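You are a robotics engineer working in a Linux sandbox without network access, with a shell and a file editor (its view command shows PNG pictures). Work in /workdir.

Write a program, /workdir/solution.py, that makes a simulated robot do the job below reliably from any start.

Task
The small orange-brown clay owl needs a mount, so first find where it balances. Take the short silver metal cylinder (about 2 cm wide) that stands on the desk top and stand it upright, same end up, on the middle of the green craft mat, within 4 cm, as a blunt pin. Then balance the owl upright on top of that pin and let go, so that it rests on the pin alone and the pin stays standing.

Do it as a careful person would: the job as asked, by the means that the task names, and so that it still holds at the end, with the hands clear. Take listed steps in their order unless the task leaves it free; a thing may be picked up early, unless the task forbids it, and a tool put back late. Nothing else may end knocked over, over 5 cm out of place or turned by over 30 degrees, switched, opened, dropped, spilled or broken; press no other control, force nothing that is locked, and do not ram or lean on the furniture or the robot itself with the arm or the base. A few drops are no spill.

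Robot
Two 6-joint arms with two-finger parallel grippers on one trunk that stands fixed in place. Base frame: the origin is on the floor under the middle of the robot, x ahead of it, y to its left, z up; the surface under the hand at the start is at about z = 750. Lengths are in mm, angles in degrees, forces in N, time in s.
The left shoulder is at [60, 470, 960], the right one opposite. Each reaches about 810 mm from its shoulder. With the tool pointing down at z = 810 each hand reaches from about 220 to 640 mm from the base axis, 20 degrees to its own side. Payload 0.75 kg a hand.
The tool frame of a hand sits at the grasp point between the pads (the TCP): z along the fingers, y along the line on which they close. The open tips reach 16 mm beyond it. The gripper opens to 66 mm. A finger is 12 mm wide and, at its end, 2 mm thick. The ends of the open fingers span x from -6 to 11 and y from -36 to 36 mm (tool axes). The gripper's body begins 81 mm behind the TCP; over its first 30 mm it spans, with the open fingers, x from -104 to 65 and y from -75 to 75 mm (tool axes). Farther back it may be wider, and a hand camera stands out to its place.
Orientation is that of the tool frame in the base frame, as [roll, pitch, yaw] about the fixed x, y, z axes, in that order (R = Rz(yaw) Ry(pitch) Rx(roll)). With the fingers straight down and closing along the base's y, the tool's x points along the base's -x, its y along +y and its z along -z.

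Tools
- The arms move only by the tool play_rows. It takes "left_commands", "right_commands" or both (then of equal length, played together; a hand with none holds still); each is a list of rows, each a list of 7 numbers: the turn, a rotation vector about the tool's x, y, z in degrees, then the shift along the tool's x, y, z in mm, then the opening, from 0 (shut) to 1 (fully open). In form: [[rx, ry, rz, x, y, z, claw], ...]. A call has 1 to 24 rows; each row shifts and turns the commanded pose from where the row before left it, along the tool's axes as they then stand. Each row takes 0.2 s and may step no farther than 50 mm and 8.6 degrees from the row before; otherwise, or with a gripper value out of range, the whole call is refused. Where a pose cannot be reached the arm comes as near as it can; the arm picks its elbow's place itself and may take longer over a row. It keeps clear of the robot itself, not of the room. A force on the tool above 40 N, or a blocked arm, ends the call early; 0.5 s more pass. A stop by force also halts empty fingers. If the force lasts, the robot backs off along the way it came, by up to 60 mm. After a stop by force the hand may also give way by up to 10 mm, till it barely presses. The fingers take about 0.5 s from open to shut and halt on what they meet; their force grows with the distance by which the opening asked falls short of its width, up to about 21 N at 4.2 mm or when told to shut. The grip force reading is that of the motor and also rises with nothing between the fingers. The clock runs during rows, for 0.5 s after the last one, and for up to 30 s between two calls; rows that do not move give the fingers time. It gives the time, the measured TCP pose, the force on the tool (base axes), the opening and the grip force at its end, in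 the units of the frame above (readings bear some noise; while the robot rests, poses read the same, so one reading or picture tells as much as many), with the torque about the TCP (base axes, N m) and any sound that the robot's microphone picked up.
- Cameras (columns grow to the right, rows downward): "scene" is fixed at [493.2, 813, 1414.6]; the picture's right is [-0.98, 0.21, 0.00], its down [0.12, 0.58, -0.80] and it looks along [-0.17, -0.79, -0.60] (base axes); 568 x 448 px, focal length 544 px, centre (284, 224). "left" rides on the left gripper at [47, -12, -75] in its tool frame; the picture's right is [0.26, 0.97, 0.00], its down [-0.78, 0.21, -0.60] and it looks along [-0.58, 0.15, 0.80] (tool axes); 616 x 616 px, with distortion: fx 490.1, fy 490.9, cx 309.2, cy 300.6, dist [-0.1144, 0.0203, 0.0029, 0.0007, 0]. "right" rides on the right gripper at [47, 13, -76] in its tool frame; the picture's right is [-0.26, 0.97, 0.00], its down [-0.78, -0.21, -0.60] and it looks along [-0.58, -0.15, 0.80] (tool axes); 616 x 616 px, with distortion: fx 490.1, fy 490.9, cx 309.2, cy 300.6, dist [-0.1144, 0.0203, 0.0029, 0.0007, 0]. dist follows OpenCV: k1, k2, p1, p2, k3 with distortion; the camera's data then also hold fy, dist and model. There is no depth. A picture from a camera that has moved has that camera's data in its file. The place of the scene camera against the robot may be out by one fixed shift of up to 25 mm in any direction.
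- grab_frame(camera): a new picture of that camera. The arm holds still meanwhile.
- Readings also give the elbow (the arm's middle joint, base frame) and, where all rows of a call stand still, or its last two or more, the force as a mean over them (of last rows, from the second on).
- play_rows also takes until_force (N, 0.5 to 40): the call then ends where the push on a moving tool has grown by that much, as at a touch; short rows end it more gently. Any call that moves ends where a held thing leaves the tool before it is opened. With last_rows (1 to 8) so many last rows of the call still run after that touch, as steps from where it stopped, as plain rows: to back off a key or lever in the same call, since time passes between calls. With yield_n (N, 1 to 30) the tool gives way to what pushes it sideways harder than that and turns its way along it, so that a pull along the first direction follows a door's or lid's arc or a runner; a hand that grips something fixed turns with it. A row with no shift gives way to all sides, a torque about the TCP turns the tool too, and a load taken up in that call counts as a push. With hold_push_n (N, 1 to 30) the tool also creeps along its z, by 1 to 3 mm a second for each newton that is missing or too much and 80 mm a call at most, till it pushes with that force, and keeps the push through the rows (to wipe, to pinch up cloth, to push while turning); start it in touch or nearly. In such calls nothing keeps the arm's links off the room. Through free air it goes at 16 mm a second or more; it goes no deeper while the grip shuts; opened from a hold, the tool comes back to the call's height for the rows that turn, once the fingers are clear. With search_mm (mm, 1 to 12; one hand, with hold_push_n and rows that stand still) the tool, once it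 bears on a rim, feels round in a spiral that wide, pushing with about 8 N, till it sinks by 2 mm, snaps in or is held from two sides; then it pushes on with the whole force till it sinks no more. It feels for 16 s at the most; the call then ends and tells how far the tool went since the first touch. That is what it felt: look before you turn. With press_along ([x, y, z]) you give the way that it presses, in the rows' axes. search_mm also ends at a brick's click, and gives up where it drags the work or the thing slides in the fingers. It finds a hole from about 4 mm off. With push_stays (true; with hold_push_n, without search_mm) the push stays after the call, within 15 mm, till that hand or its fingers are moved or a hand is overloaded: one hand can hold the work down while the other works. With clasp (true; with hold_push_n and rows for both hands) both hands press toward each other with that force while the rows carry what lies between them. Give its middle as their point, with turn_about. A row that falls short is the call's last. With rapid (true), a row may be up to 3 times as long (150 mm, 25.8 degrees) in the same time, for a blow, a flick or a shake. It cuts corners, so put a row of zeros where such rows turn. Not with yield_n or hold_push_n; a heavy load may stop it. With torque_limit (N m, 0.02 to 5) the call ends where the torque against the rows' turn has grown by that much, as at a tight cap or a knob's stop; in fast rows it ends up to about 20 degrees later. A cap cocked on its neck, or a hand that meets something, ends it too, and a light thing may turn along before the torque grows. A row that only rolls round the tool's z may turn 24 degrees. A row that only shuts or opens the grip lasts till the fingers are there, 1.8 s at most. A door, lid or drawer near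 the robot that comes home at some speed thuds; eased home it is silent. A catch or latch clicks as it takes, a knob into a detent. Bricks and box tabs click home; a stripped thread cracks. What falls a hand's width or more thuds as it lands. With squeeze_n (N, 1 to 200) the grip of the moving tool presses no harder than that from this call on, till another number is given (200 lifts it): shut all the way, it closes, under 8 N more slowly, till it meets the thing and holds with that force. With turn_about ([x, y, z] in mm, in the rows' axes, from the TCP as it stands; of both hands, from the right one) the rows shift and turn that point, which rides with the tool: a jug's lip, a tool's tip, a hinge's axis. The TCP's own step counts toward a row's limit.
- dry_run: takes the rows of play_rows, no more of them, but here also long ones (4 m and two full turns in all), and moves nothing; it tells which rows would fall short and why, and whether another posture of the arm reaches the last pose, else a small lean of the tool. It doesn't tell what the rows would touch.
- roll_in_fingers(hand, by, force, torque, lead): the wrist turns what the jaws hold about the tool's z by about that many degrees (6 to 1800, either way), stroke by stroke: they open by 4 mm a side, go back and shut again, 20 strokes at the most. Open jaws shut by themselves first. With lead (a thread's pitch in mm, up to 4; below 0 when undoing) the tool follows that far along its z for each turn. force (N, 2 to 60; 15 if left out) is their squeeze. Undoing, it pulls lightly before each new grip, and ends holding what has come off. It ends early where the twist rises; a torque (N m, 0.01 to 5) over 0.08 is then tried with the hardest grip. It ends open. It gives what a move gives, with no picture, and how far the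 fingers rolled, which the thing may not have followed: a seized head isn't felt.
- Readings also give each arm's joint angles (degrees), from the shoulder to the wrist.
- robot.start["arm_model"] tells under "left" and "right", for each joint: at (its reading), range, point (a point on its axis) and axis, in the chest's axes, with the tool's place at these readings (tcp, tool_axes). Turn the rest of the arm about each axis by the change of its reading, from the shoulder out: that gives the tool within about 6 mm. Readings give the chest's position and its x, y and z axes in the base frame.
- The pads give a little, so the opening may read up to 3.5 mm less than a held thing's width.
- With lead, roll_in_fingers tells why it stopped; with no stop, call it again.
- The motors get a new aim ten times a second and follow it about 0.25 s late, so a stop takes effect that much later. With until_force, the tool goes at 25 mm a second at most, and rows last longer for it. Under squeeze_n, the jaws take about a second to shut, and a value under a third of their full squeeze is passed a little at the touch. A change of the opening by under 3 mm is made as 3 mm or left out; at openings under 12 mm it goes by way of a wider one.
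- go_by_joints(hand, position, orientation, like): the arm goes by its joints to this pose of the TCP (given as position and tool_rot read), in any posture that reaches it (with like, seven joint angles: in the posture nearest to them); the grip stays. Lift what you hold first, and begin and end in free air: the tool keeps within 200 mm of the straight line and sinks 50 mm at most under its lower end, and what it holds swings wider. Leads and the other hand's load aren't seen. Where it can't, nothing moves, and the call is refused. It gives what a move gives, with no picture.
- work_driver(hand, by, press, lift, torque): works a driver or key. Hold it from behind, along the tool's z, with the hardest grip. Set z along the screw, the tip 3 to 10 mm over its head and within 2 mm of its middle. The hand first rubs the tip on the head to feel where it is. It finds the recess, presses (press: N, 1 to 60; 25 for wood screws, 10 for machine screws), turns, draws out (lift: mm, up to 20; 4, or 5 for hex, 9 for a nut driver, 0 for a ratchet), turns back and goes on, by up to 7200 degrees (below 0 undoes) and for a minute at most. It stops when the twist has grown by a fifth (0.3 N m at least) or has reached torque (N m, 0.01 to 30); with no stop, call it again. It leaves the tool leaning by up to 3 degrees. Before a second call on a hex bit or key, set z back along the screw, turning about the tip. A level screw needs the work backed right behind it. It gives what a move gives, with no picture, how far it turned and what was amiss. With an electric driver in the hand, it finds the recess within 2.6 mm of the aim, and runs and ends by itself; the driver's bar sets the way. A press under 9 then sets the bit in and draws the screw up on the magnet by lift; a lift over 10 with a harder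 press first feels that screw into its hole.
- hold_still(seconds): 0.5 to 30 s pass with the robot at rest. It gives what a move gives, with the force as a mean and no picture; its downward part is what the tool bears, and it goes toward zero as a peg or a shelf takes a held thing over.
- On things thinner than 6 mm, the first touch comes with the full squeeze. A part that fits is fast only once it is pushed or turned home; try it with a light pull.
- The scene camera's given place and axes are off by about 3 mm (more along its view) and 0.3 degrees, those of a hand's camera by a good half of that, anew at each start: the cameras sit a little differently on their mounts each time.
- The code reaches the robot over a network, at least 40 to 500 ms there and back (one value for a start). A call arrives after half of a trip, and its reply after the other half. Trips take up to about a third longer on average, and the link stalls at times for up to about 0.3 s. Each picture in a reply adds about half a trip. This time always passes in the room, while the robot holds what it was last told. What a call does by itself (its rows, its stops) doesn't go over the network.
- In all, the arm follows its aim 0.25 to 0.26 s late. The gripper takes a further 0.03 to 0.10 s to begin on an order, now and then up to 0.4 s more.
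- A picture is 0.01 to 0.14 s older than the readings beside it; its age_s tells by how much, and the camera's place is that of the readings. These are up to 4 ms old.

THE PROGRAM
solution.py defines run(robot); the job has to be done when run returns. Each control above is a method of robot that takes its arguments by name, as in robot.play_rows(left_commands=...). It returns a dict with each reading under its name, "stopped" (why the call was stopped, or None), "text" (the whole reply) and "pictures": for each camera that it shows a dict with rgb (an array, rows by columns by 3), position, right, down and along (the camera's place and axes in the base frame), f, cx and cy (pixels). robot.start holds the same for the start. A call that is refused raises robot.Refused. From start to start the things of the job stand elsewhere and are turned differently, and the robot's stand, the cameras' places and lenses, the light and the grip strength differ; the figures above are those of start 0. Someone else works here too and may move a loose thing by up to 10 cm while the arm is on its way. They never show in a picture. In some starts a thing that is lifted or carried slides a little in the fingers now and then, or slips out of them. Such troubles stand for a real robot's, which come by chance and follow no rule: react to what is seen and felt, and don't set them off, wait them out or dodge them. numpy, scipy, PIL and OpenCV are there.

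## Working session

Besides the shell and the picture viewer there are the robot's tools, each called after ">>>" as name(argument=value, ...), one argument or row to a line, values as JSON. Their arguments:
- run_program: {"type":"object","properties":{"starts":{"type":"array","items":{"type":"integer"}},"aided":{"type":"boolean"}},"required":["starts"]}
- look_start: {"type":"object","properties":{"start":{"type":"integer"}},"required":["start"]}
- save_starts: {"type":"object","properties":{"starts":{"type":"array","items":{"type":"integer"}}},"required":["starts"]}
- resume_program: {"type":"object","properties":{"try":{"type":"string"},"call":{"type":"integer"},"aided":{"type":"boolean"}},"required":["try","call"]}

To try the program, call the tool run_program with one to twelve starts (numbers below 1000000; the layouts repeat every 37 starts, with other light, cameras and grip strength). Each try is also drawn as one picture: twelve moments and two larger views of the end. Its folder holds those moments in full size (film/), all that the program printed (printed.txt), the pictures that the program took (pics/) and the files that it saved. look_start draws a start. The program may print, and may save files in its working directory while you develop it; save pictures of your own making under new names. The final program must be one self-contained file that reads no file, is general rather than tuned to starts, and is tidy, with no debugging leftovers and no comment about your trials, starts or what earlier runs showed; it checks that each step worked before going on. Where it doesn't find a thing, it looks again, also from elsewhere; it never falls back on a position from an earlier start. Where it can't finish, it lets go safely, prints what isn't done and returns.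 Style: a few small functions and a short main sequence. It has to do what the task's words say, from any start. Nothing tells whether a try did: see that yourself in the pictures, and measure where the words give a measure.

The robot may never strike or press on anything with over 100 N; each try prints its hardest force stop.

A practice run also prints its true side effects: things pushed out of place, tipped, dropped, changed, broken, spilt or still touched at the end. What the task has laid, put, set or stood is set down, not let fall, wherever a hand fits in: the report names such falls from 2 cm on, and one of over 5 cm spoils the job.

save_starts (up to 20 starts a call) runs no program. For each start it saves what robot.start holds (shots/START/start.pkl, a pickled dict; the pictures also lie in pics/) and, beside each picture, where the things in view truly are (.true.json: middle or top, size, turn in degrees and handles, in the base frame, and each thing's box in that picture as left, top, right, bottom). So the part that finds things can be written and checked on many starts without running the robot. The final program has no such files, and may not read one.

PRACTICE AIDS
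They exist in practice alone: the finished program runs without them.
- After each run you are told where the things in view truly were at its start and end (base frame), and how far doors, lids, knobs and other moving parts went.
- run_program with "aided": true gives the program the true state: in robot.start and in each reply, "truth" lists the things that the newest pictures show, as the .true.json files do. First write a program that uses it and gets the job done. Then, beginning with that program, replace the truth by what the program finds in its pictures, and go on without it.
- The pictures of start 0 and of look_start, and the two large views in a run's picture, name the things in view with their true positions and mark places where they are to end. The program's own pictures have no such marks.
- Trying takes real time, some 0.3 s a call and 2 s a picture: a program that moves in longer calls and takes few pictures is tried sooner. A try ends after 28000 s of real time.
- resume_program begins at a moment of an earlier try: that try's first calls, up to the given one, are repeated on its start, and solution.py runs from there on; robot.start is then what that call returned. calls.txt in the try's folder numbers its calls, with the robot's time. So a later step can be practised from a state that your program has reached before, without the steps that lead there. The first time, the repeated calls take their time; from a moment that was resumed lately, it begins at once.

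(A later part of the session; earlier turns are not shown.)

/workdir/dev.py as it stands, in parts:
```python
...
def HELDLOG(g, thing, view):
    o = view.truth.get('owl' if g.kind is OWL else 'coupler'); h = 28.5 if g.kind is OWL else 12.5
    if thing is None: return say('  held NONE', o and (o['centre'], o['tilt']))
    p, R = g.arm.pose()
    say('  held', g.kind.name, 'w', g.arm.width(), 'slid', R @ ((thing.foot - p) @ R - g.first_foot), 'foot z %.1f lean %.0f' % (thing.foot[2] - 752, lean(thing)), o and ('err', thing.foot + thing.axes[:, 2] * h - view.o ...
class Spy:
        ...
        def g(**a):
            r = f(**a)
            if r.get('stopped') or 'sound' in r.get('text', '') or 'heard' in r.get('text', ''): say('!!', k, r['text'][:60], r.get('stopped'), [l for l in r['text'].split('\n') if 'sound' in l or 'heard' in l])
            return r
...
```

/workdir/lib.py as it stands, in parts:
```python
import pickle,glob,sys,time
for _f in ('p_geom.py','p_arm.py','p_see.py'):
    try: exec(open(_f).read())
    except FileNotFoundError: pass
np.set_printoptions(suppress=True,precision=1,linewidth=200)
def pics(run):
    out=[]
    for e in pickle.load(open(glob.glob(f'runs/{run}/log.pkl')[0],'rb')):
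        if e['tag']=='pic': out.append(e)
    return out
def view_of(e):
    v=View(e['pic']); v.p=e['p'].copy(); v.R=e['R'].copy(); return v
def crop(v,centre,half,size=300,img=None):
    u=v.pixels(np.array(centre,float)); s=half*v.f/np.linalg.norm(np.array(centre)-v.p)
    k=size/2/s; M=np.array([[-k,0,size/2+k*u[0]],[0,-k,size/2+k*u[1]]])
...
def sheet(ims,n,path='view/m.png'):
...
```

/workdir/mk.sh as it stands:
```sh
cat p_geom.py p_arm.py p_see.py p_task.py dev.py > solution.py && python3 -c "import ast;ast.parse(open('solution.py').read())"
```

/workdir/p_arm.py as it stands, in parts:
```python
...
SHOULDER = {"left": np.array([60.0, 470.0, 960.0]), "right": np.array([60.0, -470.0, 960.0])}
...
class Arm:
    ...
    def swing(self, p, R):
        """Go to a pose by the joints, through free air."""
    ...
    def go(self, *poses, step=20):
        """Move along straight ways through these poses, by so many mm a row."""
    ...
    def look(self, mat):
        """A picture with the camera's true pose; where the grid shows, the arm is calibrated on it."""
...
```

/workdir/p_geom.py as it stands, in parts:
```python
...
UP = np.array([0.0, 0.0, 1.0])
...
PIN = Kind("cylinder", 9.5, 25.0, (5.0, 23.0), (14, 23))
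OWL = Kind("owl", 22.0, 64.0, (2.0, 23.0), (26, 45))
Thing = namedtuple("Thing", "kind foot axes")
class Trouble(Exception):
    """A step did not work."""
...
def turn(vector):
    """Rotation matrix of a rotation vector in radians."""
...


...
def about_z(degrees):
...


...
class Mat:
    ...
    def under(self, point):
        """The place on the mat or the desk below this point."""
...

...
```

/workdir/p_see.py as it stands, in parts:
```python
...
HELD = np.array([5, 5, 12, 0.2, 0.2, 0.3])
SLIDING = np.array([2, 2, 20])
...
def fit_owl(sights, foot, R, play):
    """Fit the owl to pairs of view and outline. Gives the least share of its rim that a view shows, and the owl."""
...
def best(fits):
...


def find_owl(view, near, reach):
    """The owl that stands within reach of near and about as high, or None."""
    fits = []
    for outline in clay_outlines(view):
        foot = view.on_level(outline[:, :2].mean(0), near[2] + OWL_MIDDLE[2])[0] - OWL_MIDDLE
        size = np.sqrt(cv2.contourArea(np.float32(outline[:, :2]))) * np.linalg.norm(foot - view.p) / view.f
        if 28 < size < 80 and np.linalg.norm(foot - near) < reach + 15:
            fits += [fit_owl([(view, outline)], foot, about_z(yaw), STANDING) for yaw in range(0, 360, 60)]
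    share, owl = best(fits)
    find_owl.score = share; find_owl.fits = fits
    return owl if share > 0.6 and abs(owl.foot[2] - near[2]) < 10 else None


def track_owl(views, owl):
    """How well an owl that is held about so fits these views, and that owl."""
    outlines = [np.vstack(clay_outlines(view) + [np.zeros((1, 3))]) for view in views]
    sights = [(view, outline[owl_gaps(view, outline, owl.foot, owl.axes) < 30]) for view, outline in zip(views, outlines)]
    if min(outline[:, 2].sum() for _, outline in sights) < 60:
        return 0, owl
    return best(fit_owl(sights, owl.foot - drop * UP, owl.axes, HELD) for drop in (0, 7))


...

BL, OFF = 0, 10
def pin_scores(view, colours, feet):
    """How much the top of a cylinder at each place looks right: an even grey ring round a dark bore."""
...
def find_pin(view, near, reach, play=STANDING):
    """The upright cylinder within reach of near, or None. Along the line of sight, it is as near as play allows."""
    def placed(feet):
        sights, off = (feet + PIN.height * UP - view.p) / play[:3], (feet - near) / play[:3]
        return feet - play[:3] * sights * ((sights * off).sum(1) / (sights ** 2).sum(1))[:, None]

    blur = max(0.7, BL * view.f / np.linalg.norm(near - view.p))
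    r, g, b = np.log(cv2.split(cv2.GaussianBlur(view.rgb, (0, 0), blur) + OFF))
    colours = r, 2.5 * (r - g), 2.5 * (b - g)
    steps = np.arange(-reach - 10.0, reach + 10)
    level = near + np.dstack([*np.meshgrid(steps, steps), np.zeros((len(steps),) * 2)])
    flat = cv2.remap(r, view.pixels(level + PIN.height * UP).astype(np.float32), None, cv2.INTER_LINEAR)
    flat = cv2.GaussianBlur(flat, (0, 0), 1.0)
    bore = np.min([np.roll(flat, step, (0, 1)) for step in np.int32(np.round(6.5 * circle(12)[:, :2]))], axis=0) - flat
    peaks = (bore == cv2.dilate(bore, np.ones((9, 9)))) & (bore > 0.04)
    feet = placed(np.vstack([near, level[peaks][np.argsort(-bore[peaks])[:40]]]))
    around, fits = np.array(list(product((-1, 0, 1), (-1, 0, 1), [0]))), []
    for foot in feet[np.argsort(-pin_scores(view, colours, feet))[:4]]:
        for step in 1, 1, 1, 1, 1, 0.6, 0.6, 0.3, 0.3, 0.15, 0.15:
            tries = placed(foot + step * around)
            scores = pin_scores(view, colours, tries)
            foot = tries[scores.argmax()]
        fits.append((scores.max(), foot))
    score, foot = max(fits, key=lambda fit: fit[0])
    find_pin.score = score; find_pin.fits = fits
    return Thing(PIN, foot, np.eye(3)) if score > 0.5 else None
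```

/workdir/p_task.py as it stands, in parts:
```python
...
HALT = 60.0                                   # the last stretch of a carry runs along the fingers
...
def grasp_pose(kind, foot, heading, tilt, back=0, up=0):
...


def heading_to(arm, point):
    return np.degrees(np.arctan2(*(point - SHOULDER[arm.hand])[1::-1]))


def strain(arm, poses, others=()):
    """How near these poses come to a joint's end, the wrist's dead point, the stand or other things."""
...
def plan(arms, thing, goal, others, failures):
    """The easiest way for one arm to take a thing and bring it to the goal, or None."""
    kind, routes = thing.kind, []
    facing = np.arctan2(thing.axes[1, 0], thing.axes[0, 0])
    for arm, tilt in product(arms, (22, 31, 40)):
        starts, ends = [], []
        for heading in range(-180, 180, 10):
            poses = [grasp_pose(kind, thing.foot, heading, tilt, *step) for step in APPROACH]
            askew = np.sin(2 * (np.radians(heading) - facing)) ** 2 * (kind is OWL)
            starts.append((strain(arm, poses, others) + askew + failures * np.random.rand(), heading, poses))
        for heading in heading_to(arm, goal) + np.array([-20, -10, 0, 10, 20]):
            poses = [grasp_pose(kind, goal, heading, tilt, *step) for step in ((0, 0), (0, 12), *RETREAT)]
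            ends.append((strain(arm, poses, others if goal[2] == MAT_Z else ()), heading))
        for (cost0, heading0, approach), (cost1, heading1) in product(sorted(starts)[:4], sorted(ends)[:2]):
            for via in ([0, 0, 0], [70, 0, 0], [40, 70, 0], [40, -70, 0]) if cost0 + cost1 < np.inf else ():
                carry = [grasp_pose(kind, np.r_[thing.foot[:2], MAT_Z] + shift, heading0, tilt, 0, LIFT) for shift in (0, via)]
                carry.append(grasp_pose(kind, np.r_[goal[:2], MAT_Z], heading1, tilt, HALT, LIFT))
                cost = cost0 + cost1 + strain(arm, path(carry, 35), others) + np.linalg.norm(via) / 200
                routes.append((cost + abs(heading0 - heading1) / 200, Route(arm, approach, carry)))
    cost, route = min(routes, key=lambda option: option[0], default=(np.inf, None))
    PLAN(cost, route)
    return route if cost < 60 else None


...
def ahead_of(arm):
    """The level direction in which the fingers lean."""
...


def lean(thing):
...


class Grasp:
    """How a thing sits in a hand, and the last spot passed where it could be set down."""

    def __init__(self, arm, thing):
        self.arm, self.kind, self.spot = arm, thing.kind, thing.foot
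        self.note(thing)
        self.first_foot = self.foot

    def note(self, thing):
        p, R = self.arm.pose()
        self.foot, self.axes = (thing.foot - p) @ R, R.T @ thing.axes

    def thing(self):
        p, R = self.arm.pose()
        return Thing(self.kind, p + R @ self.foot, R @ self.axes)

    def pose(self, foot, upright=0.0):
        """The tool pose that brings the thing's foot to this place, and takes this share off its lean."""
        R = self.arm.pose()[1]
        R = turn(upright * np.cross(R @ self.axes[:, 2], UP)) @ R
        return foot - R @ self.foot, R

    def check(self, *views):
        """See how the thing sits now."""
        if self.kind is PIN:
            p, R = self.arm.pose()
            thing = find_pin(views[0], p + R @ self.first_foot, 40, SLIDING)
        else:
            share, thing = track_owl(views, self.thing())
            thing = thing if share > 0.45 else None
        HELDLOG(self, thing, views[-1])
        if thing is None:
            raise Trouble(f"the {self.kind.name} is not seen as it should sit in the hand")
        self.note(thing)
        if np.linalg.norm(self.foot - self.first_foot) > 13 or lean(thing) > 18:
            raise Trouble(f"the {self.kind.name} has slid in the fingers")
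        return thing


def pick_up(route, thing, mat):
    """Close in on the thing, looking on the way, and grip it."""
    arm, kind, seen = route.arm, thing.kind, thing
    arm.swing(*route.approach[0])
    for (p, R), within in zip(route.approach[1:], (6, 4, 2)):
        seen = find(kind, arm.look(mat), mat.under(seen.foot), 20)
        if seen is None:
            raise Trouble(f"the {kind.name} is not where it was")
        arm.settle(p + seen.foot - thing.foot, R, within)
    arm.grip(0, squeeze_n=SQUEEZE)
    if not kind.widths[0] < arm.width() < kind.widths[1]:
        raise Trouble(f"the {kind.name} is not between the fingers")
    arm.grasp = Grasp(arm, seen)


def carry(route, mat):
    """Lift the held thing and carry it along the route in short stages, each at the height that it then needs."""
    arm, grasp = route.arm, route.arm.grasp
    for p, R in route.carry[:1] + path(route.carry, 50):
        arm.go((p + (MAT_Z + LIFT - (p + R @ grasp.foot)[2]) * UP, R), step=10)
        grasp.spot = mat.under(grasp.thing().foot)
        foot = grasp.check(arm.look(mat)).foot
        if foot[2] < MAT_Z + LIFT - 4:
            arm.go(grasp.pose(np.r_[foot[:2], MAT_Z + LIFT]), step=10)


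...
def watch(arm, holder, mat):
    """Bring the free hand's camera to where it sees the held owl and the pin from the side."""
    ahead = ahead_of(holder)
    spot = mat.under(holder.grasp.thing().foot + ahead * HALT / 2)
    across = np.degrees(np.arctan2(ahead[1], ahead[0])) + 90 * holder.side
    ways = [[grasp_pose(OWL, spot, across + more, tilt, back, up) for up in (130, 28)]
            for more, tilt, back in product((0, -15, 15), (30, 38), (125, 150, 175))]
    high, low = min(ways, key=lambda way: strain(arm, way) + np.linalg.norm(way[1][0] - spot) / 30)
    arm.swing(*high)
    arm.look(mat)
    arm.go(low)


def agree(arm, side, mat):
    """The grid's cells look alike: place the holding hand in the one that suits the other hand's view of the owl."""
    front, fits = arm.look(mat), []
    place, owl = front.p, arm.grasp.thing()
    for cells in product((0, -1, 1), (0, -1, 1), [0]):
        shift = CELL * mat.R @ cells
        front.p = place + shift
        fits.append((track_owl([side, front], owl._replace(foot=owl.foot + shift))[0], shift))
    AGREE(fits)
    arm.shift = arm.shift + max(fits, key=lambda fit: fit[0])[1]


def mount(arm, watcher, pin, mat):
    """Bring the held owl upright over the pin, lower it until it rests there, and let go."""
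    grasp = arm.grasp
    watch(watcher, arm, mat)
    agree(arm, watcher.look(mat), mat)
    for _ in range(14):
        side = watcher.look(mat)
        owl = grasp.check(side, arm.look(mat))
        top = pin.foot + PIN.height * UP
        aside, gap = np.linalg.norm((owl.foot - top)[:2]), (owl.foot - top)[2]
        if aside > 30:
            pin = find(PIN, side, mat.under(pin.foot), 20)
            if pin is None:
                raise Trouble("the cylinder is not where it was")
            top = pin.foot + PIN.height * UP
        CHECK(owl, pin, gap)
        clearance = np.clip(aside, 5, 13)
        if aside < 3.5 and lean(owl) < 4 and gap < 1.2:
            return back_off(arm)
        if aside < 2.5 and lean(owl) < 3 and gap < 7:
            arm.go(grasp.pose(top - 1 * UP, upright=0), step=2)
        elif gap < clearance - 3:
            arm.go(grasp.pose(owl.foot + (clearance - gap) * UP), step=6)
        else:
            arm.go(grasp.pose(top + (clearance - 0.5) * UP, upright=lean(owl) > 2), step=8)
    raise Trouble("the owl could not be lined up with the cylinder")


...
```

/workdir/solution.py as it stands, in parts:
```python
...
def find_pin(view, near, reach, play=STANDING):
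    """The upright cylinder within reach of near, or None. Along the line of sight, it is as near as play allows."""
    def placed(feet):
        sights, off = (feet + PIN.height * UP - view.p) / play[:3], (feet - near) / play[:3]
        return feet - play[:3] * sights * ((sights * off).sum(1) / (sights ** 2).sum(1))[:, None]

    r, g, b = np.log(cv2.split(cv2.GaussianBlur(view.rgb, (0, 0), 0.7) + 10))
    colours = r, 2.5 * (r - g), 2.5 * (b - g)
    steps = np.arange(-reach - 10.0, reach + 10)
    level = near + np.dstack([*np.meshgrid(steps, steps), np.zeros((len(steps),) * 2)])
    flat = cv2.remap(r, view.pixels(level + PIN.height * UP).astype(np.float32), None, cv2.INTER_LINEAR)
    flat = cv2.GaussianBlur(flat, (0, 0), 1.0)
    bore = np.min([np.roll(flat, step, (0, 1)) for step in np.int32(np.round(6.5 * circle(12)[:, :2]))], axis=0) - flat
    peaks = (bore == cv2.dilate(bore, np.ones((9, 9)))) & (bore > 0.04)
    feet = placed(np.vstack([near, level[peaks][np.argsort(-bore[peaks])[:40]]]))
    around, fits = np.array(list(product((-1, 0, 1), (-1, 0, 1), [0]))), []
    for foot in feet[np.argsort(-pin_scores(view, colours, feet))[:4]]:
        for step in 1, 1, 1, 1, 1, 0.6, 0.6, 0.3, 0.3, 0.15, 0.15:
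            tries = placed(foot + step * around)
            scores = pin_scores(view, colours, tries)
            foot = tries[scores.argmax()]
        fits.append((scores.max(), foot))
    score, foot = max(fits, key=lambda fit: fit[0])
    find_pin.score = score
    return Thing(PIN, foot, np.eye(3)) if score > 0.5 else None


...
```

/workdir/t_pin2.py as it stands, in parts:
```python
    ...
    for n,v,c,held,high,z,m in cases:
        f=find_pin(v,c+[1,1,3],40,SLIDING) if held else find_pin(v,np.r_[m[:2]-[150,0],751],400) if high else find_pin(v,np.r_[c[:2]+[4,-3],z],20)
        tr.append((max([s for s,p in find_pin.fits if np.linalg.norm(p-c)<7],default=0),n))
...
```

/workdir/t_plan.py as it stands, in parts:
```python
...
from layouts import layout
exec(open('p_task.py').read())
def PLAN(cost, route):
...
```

View /workdir/view/m.png

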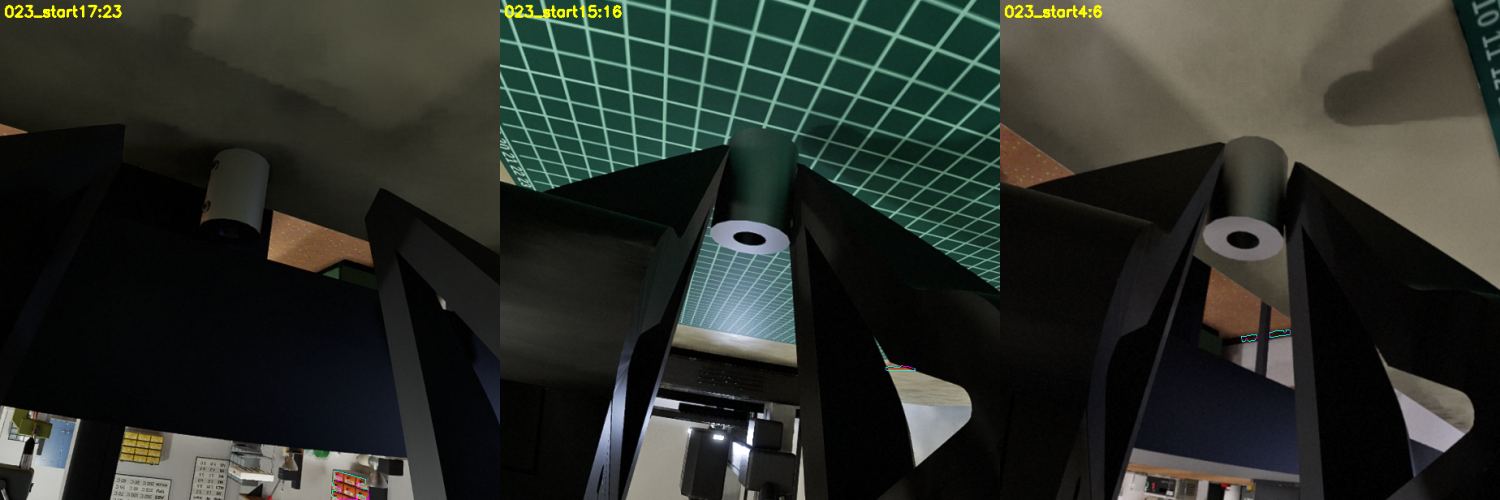

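```bash
cd /workdir && python3 - <<'E'
s=open('p_see.py').read()
s=s.replace("blur = max(0.7, BL * view.f / np.linalg.norm(near - view.p))\n    r, g, b = np.log(cv2.split(cv2.GaussianBlur(view.rgb, (0, 0), blur) + OFF))","r, g, b = np.log(cv2.split(cv2.GaussianBlur(view.rgb, (0, 0), 0.7) + 10))").replace("BL, OFF = 0, 10\n","")
s=s.replace('''    for foot in feet[np.argsort(-pin_scores(view, colours, feet))[:4]]:''','''    for foot in [near, *feet[np.argsort(-pin_scores(view, colours, feet))[:4]]]:''')
s=s.replace("feet = placed(np.vstack([near, level[peaks][np.argsort(-bore[peaks])[:40]]]))","feet = placed(level[peaks][np.argsort(-bore[peaks])[:40]])")
s=s.replace("        fits.append((scores.max(), foot))\n    score, foot = max(fits, key=lambda fit: fit[0])","        fits.append((scores.max() + 0.2 * (np.linalg.norm(foot - near) < 4), foot))\n    score, foot = best(fits)")
s=s.replace('''    return best(fit_owl(sights, owl.foot - drop * UP, owl.axes, HELD) for drop in (0, 7))''','''    return best(fit_owl(sights, guess.foot, guess.axes, HELD) for guess in (owl, *guesses))''')
s=s.replace("def track_owl(views, owl):","def track_owl(views, owl, *guesses):")
s=s.replace("share > 0.6 and abs","share > 0.5 and abs")
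open('p_see.py','w').write(s)

s=open('p_task.py').read()
a=s.index('class Grasp:'); b=s.index('def pick_up')
s=s[:a]+'''class Grasp:
    """How a thing sits in a hand, and a spot where it could be set down."""

    def __init__(self, arm, thing):
        self.arm, self.kind, self.spot = arm, thing.kind, thing.foot
        self.seat = self.first_seat = self.seat_of(thing)

    def seat_of(self, thing):
        p, R = self.arm.pose()
        return Thing(self.kind, (thing.foot - p) @ R, R.T @ thing.axes)

    def thing(self, seat=None, drop=0):
        (p, R), seat = self.arm.pose(), seat or self.seat
        return Thing(self.kind, p + R @ seat.foot - drop * UP, R @ seat.axes)

    def pose(self, foot, upright=False):
        """The tool pose that brings the thing's foot to this place, and if asked takes the lean off it."""
        R = self.arm.pose()[1]
        R = turn(upright * np.cross(R @ self.seat.axes[:, 2], UP)) @ R
        return foot - R @ self.seat.foot, R

    def check(self, *views):
        """See how the thing sits now."""
        gripped = self.thing(self.first_seat)
        if self.kind is PIN:
            thing = find_pin(views[0], gripped.foot, 40, SLIDING)
        else:
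            share, thing = track_owl(views, self.thing(), gripped, self.thing(drop=12))
            thing = thing if share > 0.5 / len(views) else None
        HELDLOG(self, thing, views[-1])
        if thing is None:
            raise Trouble(f"the {self.kind.name} is not seen as it should sit in the hand")
        self.seat = self.seat_of(thing)
        if np.linalg.norm(thing.foot - gripped.foot) > 13 or lean(thing) > 18:
            raise Trouble(f"the {self.kind.name} has slid in the fingers")
        return thing


'''+s[b:]
s=s.replace("(p + R @ grasp.foot)[2]","(p + R @ grasp.seat.foot)[2]")
s=s.replace("for more, tilt, back in product((0, -15, 15), (30, 38), (125, 150, 175))]","for more, tilt, back in product(holder.side * np.array([25, 40]), (30, 38), (125, 150, 175))]")
s=s.replace("grasp.pose(top - 1 * UP, upright=0)","grasp.pose(top - 1 * UP)")
s=s.replace("max(fits, key=lambda fit: fit[0])[1]","best(fits)[1]")
open('p_task.py','w').write(s)
s=open('dev.py').read()
s=s.replace("R @ ((thing.foot - p) @ R - g.first_foot)","thing.foot - g.thing(g.first_seat).foot").replace("'foot z %.1f lean %.0f' % (thing.foot[2] - 752, lean(thing))","'foot z %.1f lean %.0f' % (thing.foot[2] - 752, lean(thing)), 'sc', '%.2f' % find_pin.score if g.kind is PIN else np.array(fit_owl.shares) * 10")
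open('dev.py','w').write(s)
E
sed -i 's/^for BL,OFF in .*/for BL,OFF in [(0,10)]:/; s/c\[:2\]+\[4,-3\]/c[:2]+[2,1]/' t_pin2.py; python3 t_pin2.py; sed -n '/^def watch/,/^def agree/p' p_task.py
```

```text
181
0 10 true 0.44 023_start17:23 0.53 023_start17:34 0.60 023_start17:13 0.60 023_start4:1 0.62 012_start4:1 0.65 023_start17:18 
      false 0.41 023_start15:16 0.40 023_start4:6 0.37 013_start1:9 0.37 013_start1:10
def watch(arm, holder, mat):
    """Bring the free hand's camera to where it sees the held owl and the pin from the side."""
    ahead = ahead_of(holder)
    spot = mat.under(holder.grasp.thing().foot + ahead * HALT / 2)
    across = np.degrees(np.arctan2(ahead[1], ahead[0])) + 90 * holder.side
    ways = [[grasp_pose(OWL, spot, across + more, tilt, back, up) for up in (130, 28)]
            for more, tilt, back in product(holder.side * np.array([25, 40]), (30, 38), (125, 150, 175))]
    high, low = min(ways, key=lambda way: strain(arm, way) + np.linalg.norm(way[1][0] - spot) / 30)
    arm.swing(*high)
    arm.look(mat)
    arm.go(low)


def agree(arm, side, mat):
```

```bash
cd /workdir && python3 - <<'E'
s=open('p_see.py').read()
s=s.replace("    peaks = (bore == cv2.dilate(bore, np.ones((9, 9)))) & (bore > 0.04)\n","    peaks = bore == cv2.dilate(bore, np.ones((9, 9)))\n")
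open('p_see.py','w').write(s)
s=open('p_task.py').read()
a=s.index('def watch'); b=s.index('def agree')
s=s[:a]+'''def watch(arm, holder, mat):
    """Bring the free hand's camera to where it sees the held owl and the pin from the side."""
    ahead, ways = ahead_of(holder), []
    spot = mat.under(holder.grasp.thing().foot + ahead * HALT / 2)
    for angle, tilt, back in product((130, 115, 100, 85), (30, 38), (130, 155, 180)):
        heading = bearing(ahead) + angle * holder.side
        way = [grasp_pose(OWL, spot, heading, tilt, back, up) for up in (130, 28)]
        ways.append((angle / 10 - back / 30 - strain(arm, way), way))
    high, low = best(ways)[1]
    arm.swing(*high)
    arm.look(mat)
    arm.go(low)


'''+s[b:]
s=s.replace('''def heading_to(arm, point):
    return np.degrees(np.arctan2(*(point - SHOULDER[arm.hand])[1::-1]))
''','''def bearing(vector):
    return np.degrees(np.arctan2(vector[1], vector[0]))
''').replace("heading_to(arm, goal) +","bearing(goal - SHOULDER[arm.hand]) +")
s=s.replace("    facing = np.arctan2(thing.axes[1, 0], thing.axes[0, 0])\n","").replace("np.sin(2 * (np.radians(heading) - facing)) ** 2","np.sin(2 * np.radians(heading - bearing(thing.axes[:, 0]))) ** 2")
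s=s.replace("if aside < 3.5 and lean","if aside < 3 and lean")
open('p_task.py','w').write(s)
E
cat > t_watch.py <<'E'
from lib import *
exec(open('p_task.py').read())
class A:
    def __init__(s,h): s.hand=h; s.shift=np.zeros(3); s.side=1 if h=='left' else -1
arms=[A('left'),A('right')]
for mx,my in (495,-78),(495,122),(545,22),(595,-28),(595,22),(545,122):
  for holder,arm in (arms,arms[::-1]):
    out=[]
    for dh in (-20,0,20):
        goal=np.array([mx-8,my,752.]); h=bearing(goal-SHOULDER[holder.hand])+dh; spot=goal-30*about_z(h)[:,0]
        r=best([(angle/10-back/30-strain(arm,[grasp_pose(OWL,spot,h+angle*holder.side,tilt,back,up) for up in (130,28)]),(angle,tilt,back)) for angle,tilt,back in product((130,115,100,85),(30,38),(130,155,180))])
        out.append('%.1f %s'%r)
    print(mx,my,holder.hand,out)
E
python3 t_watch.py; sh mk.sh
```

```text
495 -78 left ['2.6 (85, 30, 130)', '7.2 (130, 30, 130)', '7.9 (130, 30, 130)']
495 -78 right ['6.4 (130, 38, 130)', '7.8 (130, 30, 130)', '6.3 (130, 30, 130)']
495 122 left ['7.3 (130, 30, 130)', '7.6 (130, 38, 130)', '6.0 (115, 38, 130)']
495 122 right ['7.9 (130, 30, 130)', '7.1 (130, 30, 130)', '2.2 (85, 30, 130)']
545 22 left ['6.9 (130, 30, 130)', '7.8 (130, 30, 130)', '6.3 (115, 30, 130)']
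545 22 right ['7.5 (130, 30, 130)', '7.8 (130, 30, 130)', '5.8 (130, 30, 130)']
595 -28 left ['7.4 (130, 30, 130)', '7.8 (130, 30, 130)', '6.1 (115, 38, 130)']
595 -28 right ['4.7 (100, 30, 130)', '6.8 (130, 38, 130)', '7.6 (130, 30, 130)']
595 22 left ['7.6 (130, 30, 130)', '7.1 (130, 38, 130)', '4.8 (100, 30, 130)']
595 22 right ['6.1 (115, 38, 130)', '7.7 (130, 30, 130)', '7.5 (130, 30, 130)']
545 122 left ['7.4 (130, 30, 130)', '5.9 (115, 30, 130)', '4.4 (100, 38, 130)']
545 122 right ['7.9 (130, 30, 130)', '7.7 (130, 30, 130)', '1.5 (130, 30, 130)']
```

>>> run_program(
  starts=[18,19,20,21,23,24],
  aided=true,
)

```text
start 18: the program ran to its end; ended at 165 s after 143 calls; force stops 0; side effects: none; picture: runs/024_start18/film.png
truly, at the start (base frame, mm): shaft coupler middle [247.0, 86.0, 762.0], turned -147.0 degrees; green craft mat middle [545.0, -78.0, 751.0], turned -90.0 degrees; clay owl middle [320.0, -329.0, 778.0], turned -171.0 degrees; filament tube middle [556.0, -494.0, 1097.0]; computer mouse middle [365.0, -428.0, 765.0], turned -96.0 degrees; motor mount middle [399.0, 240.0, 758.0], turned -90.0 degrees; feeder tube middle [705.0, -435.0, 1129.0]
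truly, at the end (base frame, mm): shaft coupler middle [539.0, -77.0, 764.0], turned 141.0 degrees; green craft mat middle [545.0, -78.0, 751.0], turned -90.0 degrees; clay owl middle [539.0, -76.0, 805.0], turned 130.0 degrees; filament tube middle [556.0, -494.0, 1097.0]; computer mouse middle [365.0, -428.0, 765.0], turned -96.0 degrees; motor mount middle [399.0, 240.0, 758.0], turned -90.0 degrees; laptop lid middle [390.0, 520.0, 774.0], turned to -0.0 degrees (shut 0.0, open 115.0); laptop middle [390.0, 520.0, 758.0], turned -90.0 degrees; short black lead middle [289.0, -686.0, 752.0]
truly, parts that move: laptop lid turns from 0 (shut) to 115 (open) degrees: -0 at the start, -0 to -0 on the way, -0 at the end; belt tension knob turns from 0 (shut) to 360 (open) degrees: 0 at the start, 0 to 0 on the way, 0 at the end; desk printer gantry slides from 0 (shut) to 240 (open) mm: -0 at the start, -0 to -0 on the way, -0 at the end; desk printer bed slides from 0 (shut) to 110 (open) mm: 0 at the start, 0 to 0 on the way, 0 at the end; green organiser box left clip turns from 0 (shut) to 80 (open) degrees: 0 at the start, 0 to 0 on the way, 0 at the end; green organiser box right clip turns from 0 (shut) to 80 (open) degrees: 0 at the start, 0 to 0 on the way, 0 at the end; green organiser box lid turns from 0 (shut) to 110 (open) degrees: -0 at the start, -0 to -0 on the way, -0 at the end
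Done: the owl rests on the cylinder in the middle of the mat.

start 19: the program ran to its end; ended at 228 s after 204 calls; force stops 0; side effects: none; picture: runs/024_start19/film.png
truly, at the start (base frame, mm): shaft coupler middle [304.0, 175.0, 762.0], turned -137.0 degrees; green craft mat middle [545.0, 72.0, 751.0], turned -90.0 degrees; clay owl middle [293.0, -160.0, 778.0], turned -157.0 degrees; computer mouse middle [365.0, -278.0, 765.0], turned -96.0 degrees; filament tube middle [556.0, -344.0, 1097.0]; motor mount middle [399.0, 390.0, 758.0], turned -90.0 degrees; feeder tube middle [705.0, -285.0, 1129.0]
truly, at the end (base frame, mm): shaft coupler middle [536.0, 73.0, 764.0], turned -57.0 degrees; green craft mat middle [545.0, 72.0, 751.0], turned -90.0 degrees; clay owl middle [537.0, 73.0, 805.0], turned -135.0 degrees; filament tube middle [556.0, -344.0, 1097.0]; computer mouse middle [365.0, -278.0, 765.0], turned -96.0 degrees; belt tension knob middle [305.0, -537.0, 800.0], turned to 0.0 degrees (shut 0.0, open 360.0); motor mount middle [399.0, 390.0, 758.0], turned -90.0 degrees; desk printer print head middle [537.0, -504.0, 924.0], slid to 0.0 (shut 0.0, open 140.0); short black lead middle [289.0, -536.0, 752.0]; black build plate middle [530.0, -549.0, 854.0], turned -90.0 degrees; desk printer gantry middle [591.0, -504.0, 896.0], slid to -0.0 (shut 0.0, open 240.0); desk printer bed middle [538.0, -547.0, 846.0], slid to 0.0 (shut 0.0, open 110.0)
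truly, parts that move: desk printer gantry slides from 0 (shut) to 240 (open) mm: -0 at the start, -0 to -0 on the way, -0 at the end; desk printer bed slides from 0 (shut) to 110 (open) mm: 0 at the start, 0 to 0 on the way, 0 at the end; laptop lid turns from 0 (shut) to 115 (open) degrees: -0 at the start, -0 to -0 on the way, -0 at the end; belt tension knob turns from 0 (shut) to 360 (open) degrees: 0 at the start, 0 to 0 on the way, 0 at the end; desk printer print head slides from 0 (shut) to 140 (open) mm: 0 at the start, 0 to 0 on the way, 0 at the end; green organiser box lid turns from 0 (shut) to 110 (open) degrees: -0 at the start, -0 to -0 on the way, -0 at the end; green organiser box right clip turns from 0 (shut) to 80 (open) degrees: 0 at the start, 0 to 0 on the way, 0 at the end; green organiser box left clip turns from 0 (shut) to 80 (open) degrees: 0 at the start, 0 to 0 on the way, 0 at the end
Trouble: the owl has slid in the fingers
Trouble: the owl has slid in the fingers
Done: the owl rests on the cylinder in the middle of the mat.

start 20: the program ran to its end; ended at 173 s after 174 calls; force stops 0; side effects: none; picture: runs/024_start20/film.png
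truly, at the start (base frame, mm): shaft coupler middle [227.0, 159.0, 762.0], turned 136.0 degrees; green craft mat middle [495.0, 122.0, 751.0], turned -90.0 degrees; clay owl middle [230.0, -108.0, 778.0], turned 144.0 degrees; computer mouse middle [315.0, -228.0, 765.0], turned -96.0 degrees; motor mount middle [349.0, 440.0, 758.0], turned -90.0 degrees; orange test lead middle [694.0, -160.0, 753.0]; usb cable middle [694.0, 474.0, 753.0]
truly, at the end (base frame, mm): shaft coupler middle [487.0, 121.0, 764.0], turned -122.0 degrees; green craft mat middle [495.0, 122.0, 751.0], turned -90.0 degrees; clay owl middle [487.0, 120.0, 805.0], turned -135.0 degrees; filament tube middle [506.0, -294.0, 1097.0]; desk printer print head middle [487.0, -454.0, 924.0], slid to -0.0 (shut 0.0, open 140.0); belt tension knob middle [255.0, -487.0, 800.0], turned to 0.0 degrees (shut 0.0, open 360.0); computer mouse middle [315.0, -228.0, 765.0], turned -96.0 degrees; motor mount middle [349.0, 440.0, 758.0], turned -90.0 degrees; short black lead middle [239.0, -486.0, 752.0]; black build plate middle [480.0, -499.0, 854.0], turned -90.0 degrees; desk printer gantry middle [541.0, -454.0, 896.0], slid to -0.0 (shut 0.0, open 240.0); desk printer bed middle [488.0, -497.0, 846.0], slid to 0.0 (shut 0.0, open 110.0); feeder tube middle [655.0, -235.0, 1129.0]
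truly, parts that move: desk printer print head slides from 0 (shut) to 140 (open) mm: -0 at the start, -0 to -0 on the way, -0 at the end; belt tension knob turns from 0 (shut) to 360 (open) degrees: 0 at the start, 0 to 0 on the way, 0 at the end; desk printer gantry slides from 0 (shut) to 240 (open) mm: -0 at the start, -0 to -0 on the way, -0 at the end; desk printer bed slides from 0 (shut) to 110 (open) mm: 0 at the start, 0 to 0 on the way, 0 at the end; laptop lid turns from 0 (shut) to 115 (open) degrees: -0 at the start, -0 to -0 on the way, -0 at the end; desk printer print button slides from 0 (shut) to 3 (open) mm: -0 at the start, -0 to -0 on the way, -0 at the end; green organiser box right clip turns from 0 (shut) to 80 (open) degrees: 0 at the start, 0 to 0 on the way, 0 at the end; blue spring clamp jaw turns from 0 (shut) to 38 (open) degrees: -0 at the start, -0 to -0 on the way, -0 at the end
Trouble: the cylinder is not where it was
Done: the owl rests on the cylinder in the middle of the mat.

start 21: the program ran to its end; ended at 135 s after 142 calls; force stops 0; side effects: none; picture: runs/024_start21/film.png
truly, at the start (base frame, mm): shaft coupler middle [327.0, -18.0, 762.0], turned -112.0 degrees; green craft mat middle [595.0, -78.0, 751.0], turned -90.0 degrees; clay owl middle [383.0, -241.0, 778.0], turned 164.0 degrees; computer mouse middle [415.0, -428.0, 765.0], turned -96.0 degrees; filament tube middle [606.0, -494.0, 1097.0]; feeder tube middle [755.0, -435.0, 1129.0]; motor mount middle [449.0, 240.0, 758.0], turned -90.0 degrees; desk printer gantry middle [641.0, -654.0, 896.0], slid to -0.0 (shut 0.0, open 240.0); orange test lead middle [794.0, -360.0, 753.0]; desk printer bed middle [588.0, -697.0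, 846.0], slid to 0.0 (shut 0.0, open 110.0); black build plate middle [580.0, -699.0, 854.0], turned -90.0 degrees
truly, at the end (base frame, mm): shaft coupler middle [588.0, -78.0, 764.0], turned 165.0 degrees; green craft mat middle [595.0, -78.0, 751.0], turned -90.0 degrees; clay owl middle [589.0, -78.0, 805.0], turned -129.0 degrees; computer mouse middle [415.0, -428.0, 765.0], turned -96.0 degrees; motor mount middle [449.0, 240.0, 758.0], turned -90.0 degrees; laptop lid middle [440.0, 520.0, 774.0], turned to -0.0 degrees (shut 0.0, open 115.0); laptop middle [440.0, 520.0, 758.0], turned -90.0 degrees
truly, parts that move: desk printer gantry slides from 0 (shut) to 240 (open) mm: -0 at the start, -0 to -0 on the way, -0 at the end; desk printer bed slides from 0 (shut) to 110 (open) mm: 0 at the start, 0 to 0 on the way, 0 at the end; laptop lid turns from 0 (shut) to 115 (open) degrees: -0 at the start, -0 to -0 on the way, -0 at the end; green organiser box left clip turns from 0 (shut) to 80 (open) degrees: 0 at the start, 0 to 0 on the way, 0 at the end; green organiser box right clip turns from 0 (shut) to 80 (open) degrees: 0 at the start, 0 to 0 on the way, 0 at the end; blue spring clamp jaw turns from 0 (shut) to 38 (open) degrees: -0 at the start, -0 to -0 on the way, -0 at the end; green organiser box lid turns from 0 (shut) to 110 (open) degrees: -0 at the start, -0 to -0 on the way, -0 at the end; belt tension knob turns from 0 (shut) to 360 (open) degrees: 0 at the start, 0 to 0 on the way, 0 at the end
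Done: the owl rests on the cylinder in the middle of the mat.

start 23: the program ran to its end; ended at 257 s after 253 calls; force stops 0; side effects: none; picture: runs/024_start23/film.png
truly, at the start (base frame, mm): shaft coupler middle [352.0, 236.0, 762.0], turned -82.0 degrees; green craft mat middle [595.0, 72.0, 751.0], turned -90.0 degrees; clay owl middle [342.0, -165.0, 778.0], turned -96.0 degrees; motor mount middle [449.0, 390.0, 758.0], turned -90.0 degrees; computer mouse middle [415.0, -278.0, 765.0], turned -96.0 degrees; laptop lid middle [440.0, 670.0, 774.0], turned to -0.0 degrees (shut 0.0, open 115.0); filament tube middle [606.0, -344.0, 1097.0]; laptop middle [440.0, 670.0, 758.0], turned -90.0 degrees; usb stick middle [650.0, 630.0, 803.0], turned -90.0 degrees
truly, at the end (base frame, mm): shaft coupler middle [587.0, 70.0, 764.0], turned -22.0 degrees; green craft mat middle [595.0, 72.0, 751.0], turned -90.0 degrees; clay owl middle [587.0, 70.0, 805.0], turned -44.0 degrees; computer mouse middle [415.0, -278.0, 765.0], turned -96.0 degrees; filament tube middle [606.0, -344.0, 1097.0]; belt tension knob middle [355.0, -537.0, 800.0], turned to 0.0 degrees (shut 0.0, open 360.0); motor mount middle [449.0, 390.0, 758.0], turned -90.0 degrees; short black lead middle [339.0, -536.0, 752.0]; desk printer print head middle [587.0, -504.0, 924.0], slid to 0.0 (shut 0.0, open 140.0)
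truly, parts that move: laptop lid turns from 0 (shut) to 115 (open) degrees: -0 at the start, -0 to -0 on the way, -0 at the end; belt tension knob turns from 0 (shut) to 360 (open) degrees: 0 at the start, 0 to 0 on the way, 0 at the end; desk printer print head slides from 0 (shut) to 140 (open) mm: 0 at the start, 0 to 0 on the way, 0 at the end; desk printer gantry slides from 0 (shut) to 240 (open) mm: -0 at the start, -0 to -0 on the way, -0 at the end; desk printer bed slides from 0 (shut) to 110 (open) mm: 0 at the start, 0 to 0 on the way, 0 at the end; green organiser box right clip turns from 0 (shut) to 80 (open) degrees: 0 at the start, 0 to 0 on the way, 0 at the end; green organiser box lid turns from 0 (shut) to 110 (open) degrees: -0 at the start, -0 to -0 on the way, -0 at the end; green organiser box left clip turns from 0 (shut) to 80 (open) degrees: 0 at the start, 0 to 0 on the way, 0 at the end
Trouble: the owl has slid in the fingers
Trouble: the owl has slid in the fingers
Trouble: the owl has slid in the fingers
Trouble: the owl is not where it was
Done: the owl rests on the cylinder in the middle of the mat.

start 24: the program ran to its end; ended at 265 s after 265 calls; force stops 0; side effects: none; picture: runs/024_start24/film.png
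truly, at the start (base frame, mm): shaft coupler middle [394.0, 69.0, 762.0], turned 50.0 degrees; green craft mat middle [595.0, -28.0, 751.0], turned -90.0 degrees; clay owl middle [341.0, -262.0, 778.0], turned -122.0 degrees; computer mouse middle [415.0, -378.0, 765.0], turned -96.0 degrees; filament tube middle [606.0, -444.0, 1097.0]; motor mount middle [449.0, 290.0, 758.0], turned -90.0 degrees; feeder tube middle [755.0, -385.0, 1129.0]
truly, at the end (base frame, mm): shaft coupler middle [589.0, -28.0, 764.0], turned 6.0 degrees; green craft mat middle [596.0, -28.0, 751.0], turned -90.0 degrees; clay owl middle [589.0, -26.0, 805.0], turned 120.0 degrees; computer mouse middle [415.0, -378.0, 765.0], turned -96.0 degrees; filament tube middle [606.0, -444.0, 1097.0]; motor mount middle [449.0, 290.0, 758.0], turned -90.0 degrees; laptop lid middle [440.0, 570.0, 774.0], turned to -0.0 degrees (shut 0.0, open 115.0); short black lead middle [339.0, -636.0, 752.0]
truly, parts that move: laptop lid turns from 0 (shut) to 115 (open) degrees: -0 at the start, -0 to -0 on the way, -0 at the end; desk printer print head slides from 0 (shut) to 140 (open) mm: 0 at the start, 0 to 0 on the way, 0 at the end; desk printer gantry slides from 0 (shut) to 240 (open) mm: -0 at the start, -0 to -0 on the way, -0 at the end; desk printer bed slides from 0 (shut) to 110 (open) mm: 0 at the start, 0 to 0 on the way, 0 at the end; laptop power button slides from 0 (shut) to 3 (open) mm: -0 at the start, -0 to -0 on the way, -0 at the end; green organiser box left clip turns from 0 (shut) to 80 (open) degrees: 0 at the start, 0 to 0 on the way, 0 at the end; blue spring clamp jaw turns from 0 (shut) to 38 (open) degrees: -0 at the start, -0 to -0 on the way, -0 at the end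; green organiser box lid turns from 0 (shut) to 110 (open) degrees: -0 at the start, -0 to -0 on the way, -0 at the end
Trouble: the owl has slid in the fingers
Trouble: the owl has slid in the fingers
Trouble: the owl has slid in the fingers
Trouble: the owl is not where it was
Done: the owl rests on the cylinder in the middle of the mat.
```

```bash
cd /workdir && for s in 18 19 20 21 23 24; do echo == $s; grep -E -B1 'TROUBLE' runs/024_start$s/say.txt | grep -v '^--' | grep -v TROUBLE| cut -c1-150; grep -E 'agree|^plan' runs/024_start$s/say.txt;  grep -E 'owl-pin' runs/024_start$s/say.txt | tail -4; grep -c owl-pin runs/024_start$s/say.txt; done; grep -E 'held|plan|TROU' runs/024_start23/say.txt | cut -c1-140 | tail -42 | head -30
```

```text
== 18
plan 4.1 right tilt 22 heading 130 62 via [0. 0. 0.]
plan 4.7 right tilt 22 heading 110 51 via [0. 0. 0.]
  agree [4.3 3.7 2.4 0.9 0.8 0.4 2.7 1.4 3. ]
  owl-pin [-1.   0.2 11.7] lean [0.2 1.1] | true [-1.  1. 12.] 1
  owl-pin [1.5 0.3 4. ] lean [2.3 2.9] | true [2. 2. 5.] 1
  owl-pin [1.1 0.2 5.1] lean [-2.1 -1.9] | true [0. 0. 6.] 4
  owl-pin [0.6 1.  0.4] lean [-2.4 -2.5] | true [-1. -1.  1.] 4
6
== 19
  held owl w 37.0 slid [ -1.7   2.6 -20.7] foot z 0.7 lean 9 sc [6.8] ('err', array([ 1.5, -1.5, -0.1]), 0)
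  held owl w 37.2 slid [  0.8  -0.3 -19.3] foot z -2.3 lean 1 sc [8.1] ('err', array([ 0.4,  0.1, -0.8]), 0)
plan 3.9 left tilt 22 heading -130 -50 via [0. 0. 0.]
plan 9.1 left tilt 31 heading -80 -60 via [0. 0. 0.]
plan 9.9 left tilt 31 heading -80 -60 via [0. 0. 0.]
plan 6.7 left tilt 22 heading -70 -49 via [40. 70.  0.]
  agree [5.9 4.9 5.2 1.5 1.5 4.  2.  2.8 3.1]
  owl-pin [-38.8  49.5  11.3] lean [-0.4  0.2] | true [-38.  49.  12.] 0
  owl-pin [-0.9  0.9 11.6] lean [ 0.7 -1. ] | true [ 0.  1. 12.] 0
  owl-pin [ 0.4 -0.1  4.3] lean [ 0.6 -0.8] | true [1. 0. 5.] 0
  owl-pin [0.3 0.2 0. ] lean [ 0.3 -0.9] | true [1. 0. 0.] 0
5
== 20
  find cylinder 0.23 None
plan 6.0 left tilt 22 heading -160 -58 via [0. 0. 0.]
plan 6.2 left tilt 22 heading -160 -58 via [0. 0. 0.]
plan 8.6 left tilt 22 heading -140 -58 via [40. 70.  0.]
  agree [5.6 5.2 4.9 4.2 3.1 3.5 3.8 2.9 5.1]
  owl-pin [-31.6  51.3  15.4] lean [ 1.2 -0.4] | true [-31.  50.  16.] 1
  owl-pin [-1.3 -0.3 11.2] lean [ 1.7 -0.8] | true [ 0. -1. 12.] 1
  owl-pin [ 0.6 -1.8  5.8] lean [ 1.4 -0.7] | true [ 1. -3.  7.] 1
  owl-pin [-0.1  0.5 -0. ] lean [ 1.  -0.5] | true [-1.  0.  0.] 1
5
== 21
plan 6.2 right tilt 31 heading 130 47 via [0. 0. 0.]
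plan 6.7 right tilt 31 heading -40 27 via [0. 0. 0.]
  agree [5.  4.4 3.9 3.8 4.  1.1 2.1 2.3 2.1]
  owl-pin [-50.3 -28.7  14.5] lean [-0.7 -0.3] | true [-51. -28.  15.] 1
  owl-pin [-0.7 -1.3 11.7] lean [-0.1  0.4] | true [-1. -1. 12.] 1
  owl-pin [-1.  -0.1  4.1] lean [0.2 0.3] | true [-1.  0.  5.] 0
  owl-pin [ 0.4 -0.4  0.1] lean [0.4 0. ] | true [1. 0. 1.] 0
5
== 23
  held owl w 31.5 slid [ -0.7   0.8 -20.4] foot z -2.5 lean 3 sc [8.1] ('err', array([ 1.9, -0.3, -1. ]), 3)
  held owl w 31.8 slid [ -1.6   0.4 -16.3] foot z 2.0 lean 3 sc [5.2] ('err', array([-0.1,  2. ,  2.4]), 7)
  held owl w 31.8 slid [ -0.3  -0.8 -18.5] foot z -0.1 lean 1 sc [8.9] ('err', array([ 0.6,  0.3, -0.6]), 1)
  find owl 0.00 None
plan 5.0 left tilt 31 heading -120 -58 via [0. 0. 0.]
plan 18.4 left tilt 40 heading -80 -58 via [40. 70.  0.]
plan 18.2 left tilt 40 heading -80 -58 via [40. 70.  0.]
plan 7.1 left tilt 31 heading -70 -58 via [0. 0. 0.]
plan 7.1 left tilt 31 heading -20 -28 via [0. 0. 0.]
plan 7.9 left tilt 31 heading -80 -48 via [0. 0. 0.]
  agree [5.7 5.1 5.3 4.  3.1 4.8 4.4 2.9 4.4]
  owl-pin [-41.   48.   10.3] lean [ 0.4 -0.3] | true [-40.  47.  11.] 0
  owl-pin [-0.7  0.7 10.8] lean [ 2.  -1.7] | true [ 1.  0. 11.] 0
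  owl-pin [-0.4 -1.   4.2] lean [-1.   0.9] | true [0. 0. 5.] 2
  owl-pin [ 0.3 -0.1  0.3] lean [-1.2  1.4] | true [-1.  1.  1.] 2
5
== 24
  held owl w 37.3 slid [  0.6  -0.2 -18.4] foot z -1.4 lean 0 sc [7.5] ('err', array([0.8, 0.1, 0.1]), 1)
  held owl w 37.0 slid [  0.6  -2.9 -19.8] foot z -2.4 lean 6 sc [6.2] ('err', array([ 0.6,  0.3, -1.1]), 1)
  held owl w 37.5 slid [  1.5  -2.8 -16. ] foot z 0.6 lean 2 sc [7.2] ('err', array([ 1.5, -1.4,  0.1]), 0)
  find owl 0.00 None
plan 8.3 right tilt 40 heading 100 60 via [0. 0. 0.]
plan 8.7 right tilt 31 heading 130 50 via [0. 0. 0.]
plan 9.2 right tilt 31 heading 140 50 via [0. 0. 0.]
plan 8.0 right tilt 40 heading 130 60 via [0. 0. 0.]
plan 7.6 right tilt 40 heading -10 20 via [0. 0. 0.]
plan 8.8 right tilt 31 heading 100 40 via [70.  0.  0.]
  agree [6.  4.8 3.9 3.1 4.  0.8 5.2 4.5 3.8]
  owl-pin [-0.8  0.2 11.2] lean [5.4 1.8] | true [ 0.  1. 11.] 1
  owl-pin [1.5 0.9 2.8] lean [-2.7 -1.6] | true [-1.  0.  3.] 5
  owl-pin [-1.1 -0.1  5. ] lean [1.  0.3] | true [-2.  0.  5.] 2
  owl-pin [0.4 0.3 1.1] lean [3.  2.4] | true [0. 1. 1.] 2
6
plan 5.0 left tilt 31 heading -120 -58 via [0. 0. 0.]
  held cylinder w 17.8 slid [ 0.2 -0.1  0.2] foot z 17.3 lean 0 sc 1.15 ('err', array([0.9, 1.2, 0.8]), 1)
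  held cylinder w 17.8 slid [ 0.2 -0.1  0.2] foot z 16.0 lean 0 sc 1.14 ('err', array([0.3, 1. , 0.5]), 1)
  held cylinder w 17.8 slid [-0.2  0.  -0.1] foot z 17.8 lean 0 sc 1.22 ('err', array([0.3, 0.4, 0.3]), 0)
  held cylinder w 17.8 slid [ 0.1  0.  -0.1] foot z 15.6 lean 0 sc 1.31 ('err', array([0.9, 0.4, 0.1]), 0)
  held cylinder w 17.8 slid [ 1.3  0.3 -0.3] foot z 17.1 lean 0 sc 1.27 ('err', array([ 1.7,  0.8, -0.4]), 0)
  held cylinder w 17.8 slid [ 1.3  0.5 -0.5] foot z 17.9 lean 0 sc 1.17 ('err', array([1.3, 1. , 0.4]), 0)
  held cylinder w 17.5 slid [ 1.2  0.7 -1.5] foot z 15.4 lean 0 sc 1.35 ('err', array([ 1. ,  0.6, -0.1]), 0)
  held cylinder w 17.5 slid [ 0.6  0.5 -1.6] foot z 16.2 lean 0 sc 1.35 ('err', array([ 0.5,  0.3, -0.3]), 0)
plan 18.4 left tilt 40 heading -80 -58 via [40. 70.  0.]
  held owl w 31.5 slid [ -0.7   0.8 -20.4] foot z -2.5 lean 3 sc [8.1] ('err', array([ 1.9, -0.3, -1. ]), 3)
TROUBLE the owl has slid in the fingers
plan 18.2 left tilt 40 heading -80 -58 via [40. 70.  0.]
  held owl w 32.9 slid [-0.3  1.1 -0.2] foot z 14.5 lean 5 sc [7.4] ('err', array([ 1.8,  0.6, -0.1]), 0)
  held owl w 31.8 slid [ -1.6   0.4 -16.3] foot z 2.0 lean 3 sc [5.2] ('err', array([-0.1,  2. ,  2.4]), 7)
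TROUBLE the owl has slid in the fingers
plan 7.1 left tilt 31 heading -70 -58 via [0. 0. 0.]
  held owl w 32.9 slid [-0.3  0.4  0.1] foot z 18.3 lean 1 sc [10.] ('err', array([ 0.3,  1.1, -0.2]), 0)
  held owl w 32.9 slid [-0.2  0.5 -0.2] foot z 17.1 lean 1 sc [8.6] ('err', array([ 0.7,  0.9, -0.4]), 0)
  held owl w 32.9 slid [-0.6  0.4 -0. ] foot z 14.8 lean 2 sc [10.5] ('err', array([1. , 0.3, 0.3]), 0)
  held owl w 31.8 slid [ -0.3  -0.8 -18.5] foot z -0.1 lean 1 sc [8.9] ('err', array([ 0.6,  0.3, -0.6]), 1)
TROUBLE the owl has slid in the fingers
plan 7.1 left tilt 31 heading -20 -28 via [0. 0. 0.]
TROUBLE the owl is not where it was
plan 7.9 left tilt 31 heading -80 -48 via [0. 0. 0.]
  held owl w 32.5 slid [ 0.8  0.1 -0.5] foot z 15.0 lean 0 sc [10.7] ('err', array([ 1.2,  0.4, -0.5]), 0)
  held owl w 32.5 slid [ 0.7  0.4 -0.2] foot z 16.3 lean 1 sc [10.8] ('err', array([ 0.6,  0.3, -0.2]), 0)
  held owl w 32.5 slid [ 0.8  0.9 -0.1] foot z 16.3 lean 1 sc [8.6] ('err', array([ 0.7,  0.3, -0.2]), 0)
  held owl w 32.5 slid [2.4 0.3 0.4] foot z 16.1 lean 7 sc [8.3] ('err', array([-1.2,  2.9,  0.4]), 1)
  held owl w 32.5 slid [ 1.   0.5 -0.6] foot z 15.0 lean 0 sc [8.] ('err', array([ 1.2,  0.3, -0.5]), 0)
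```

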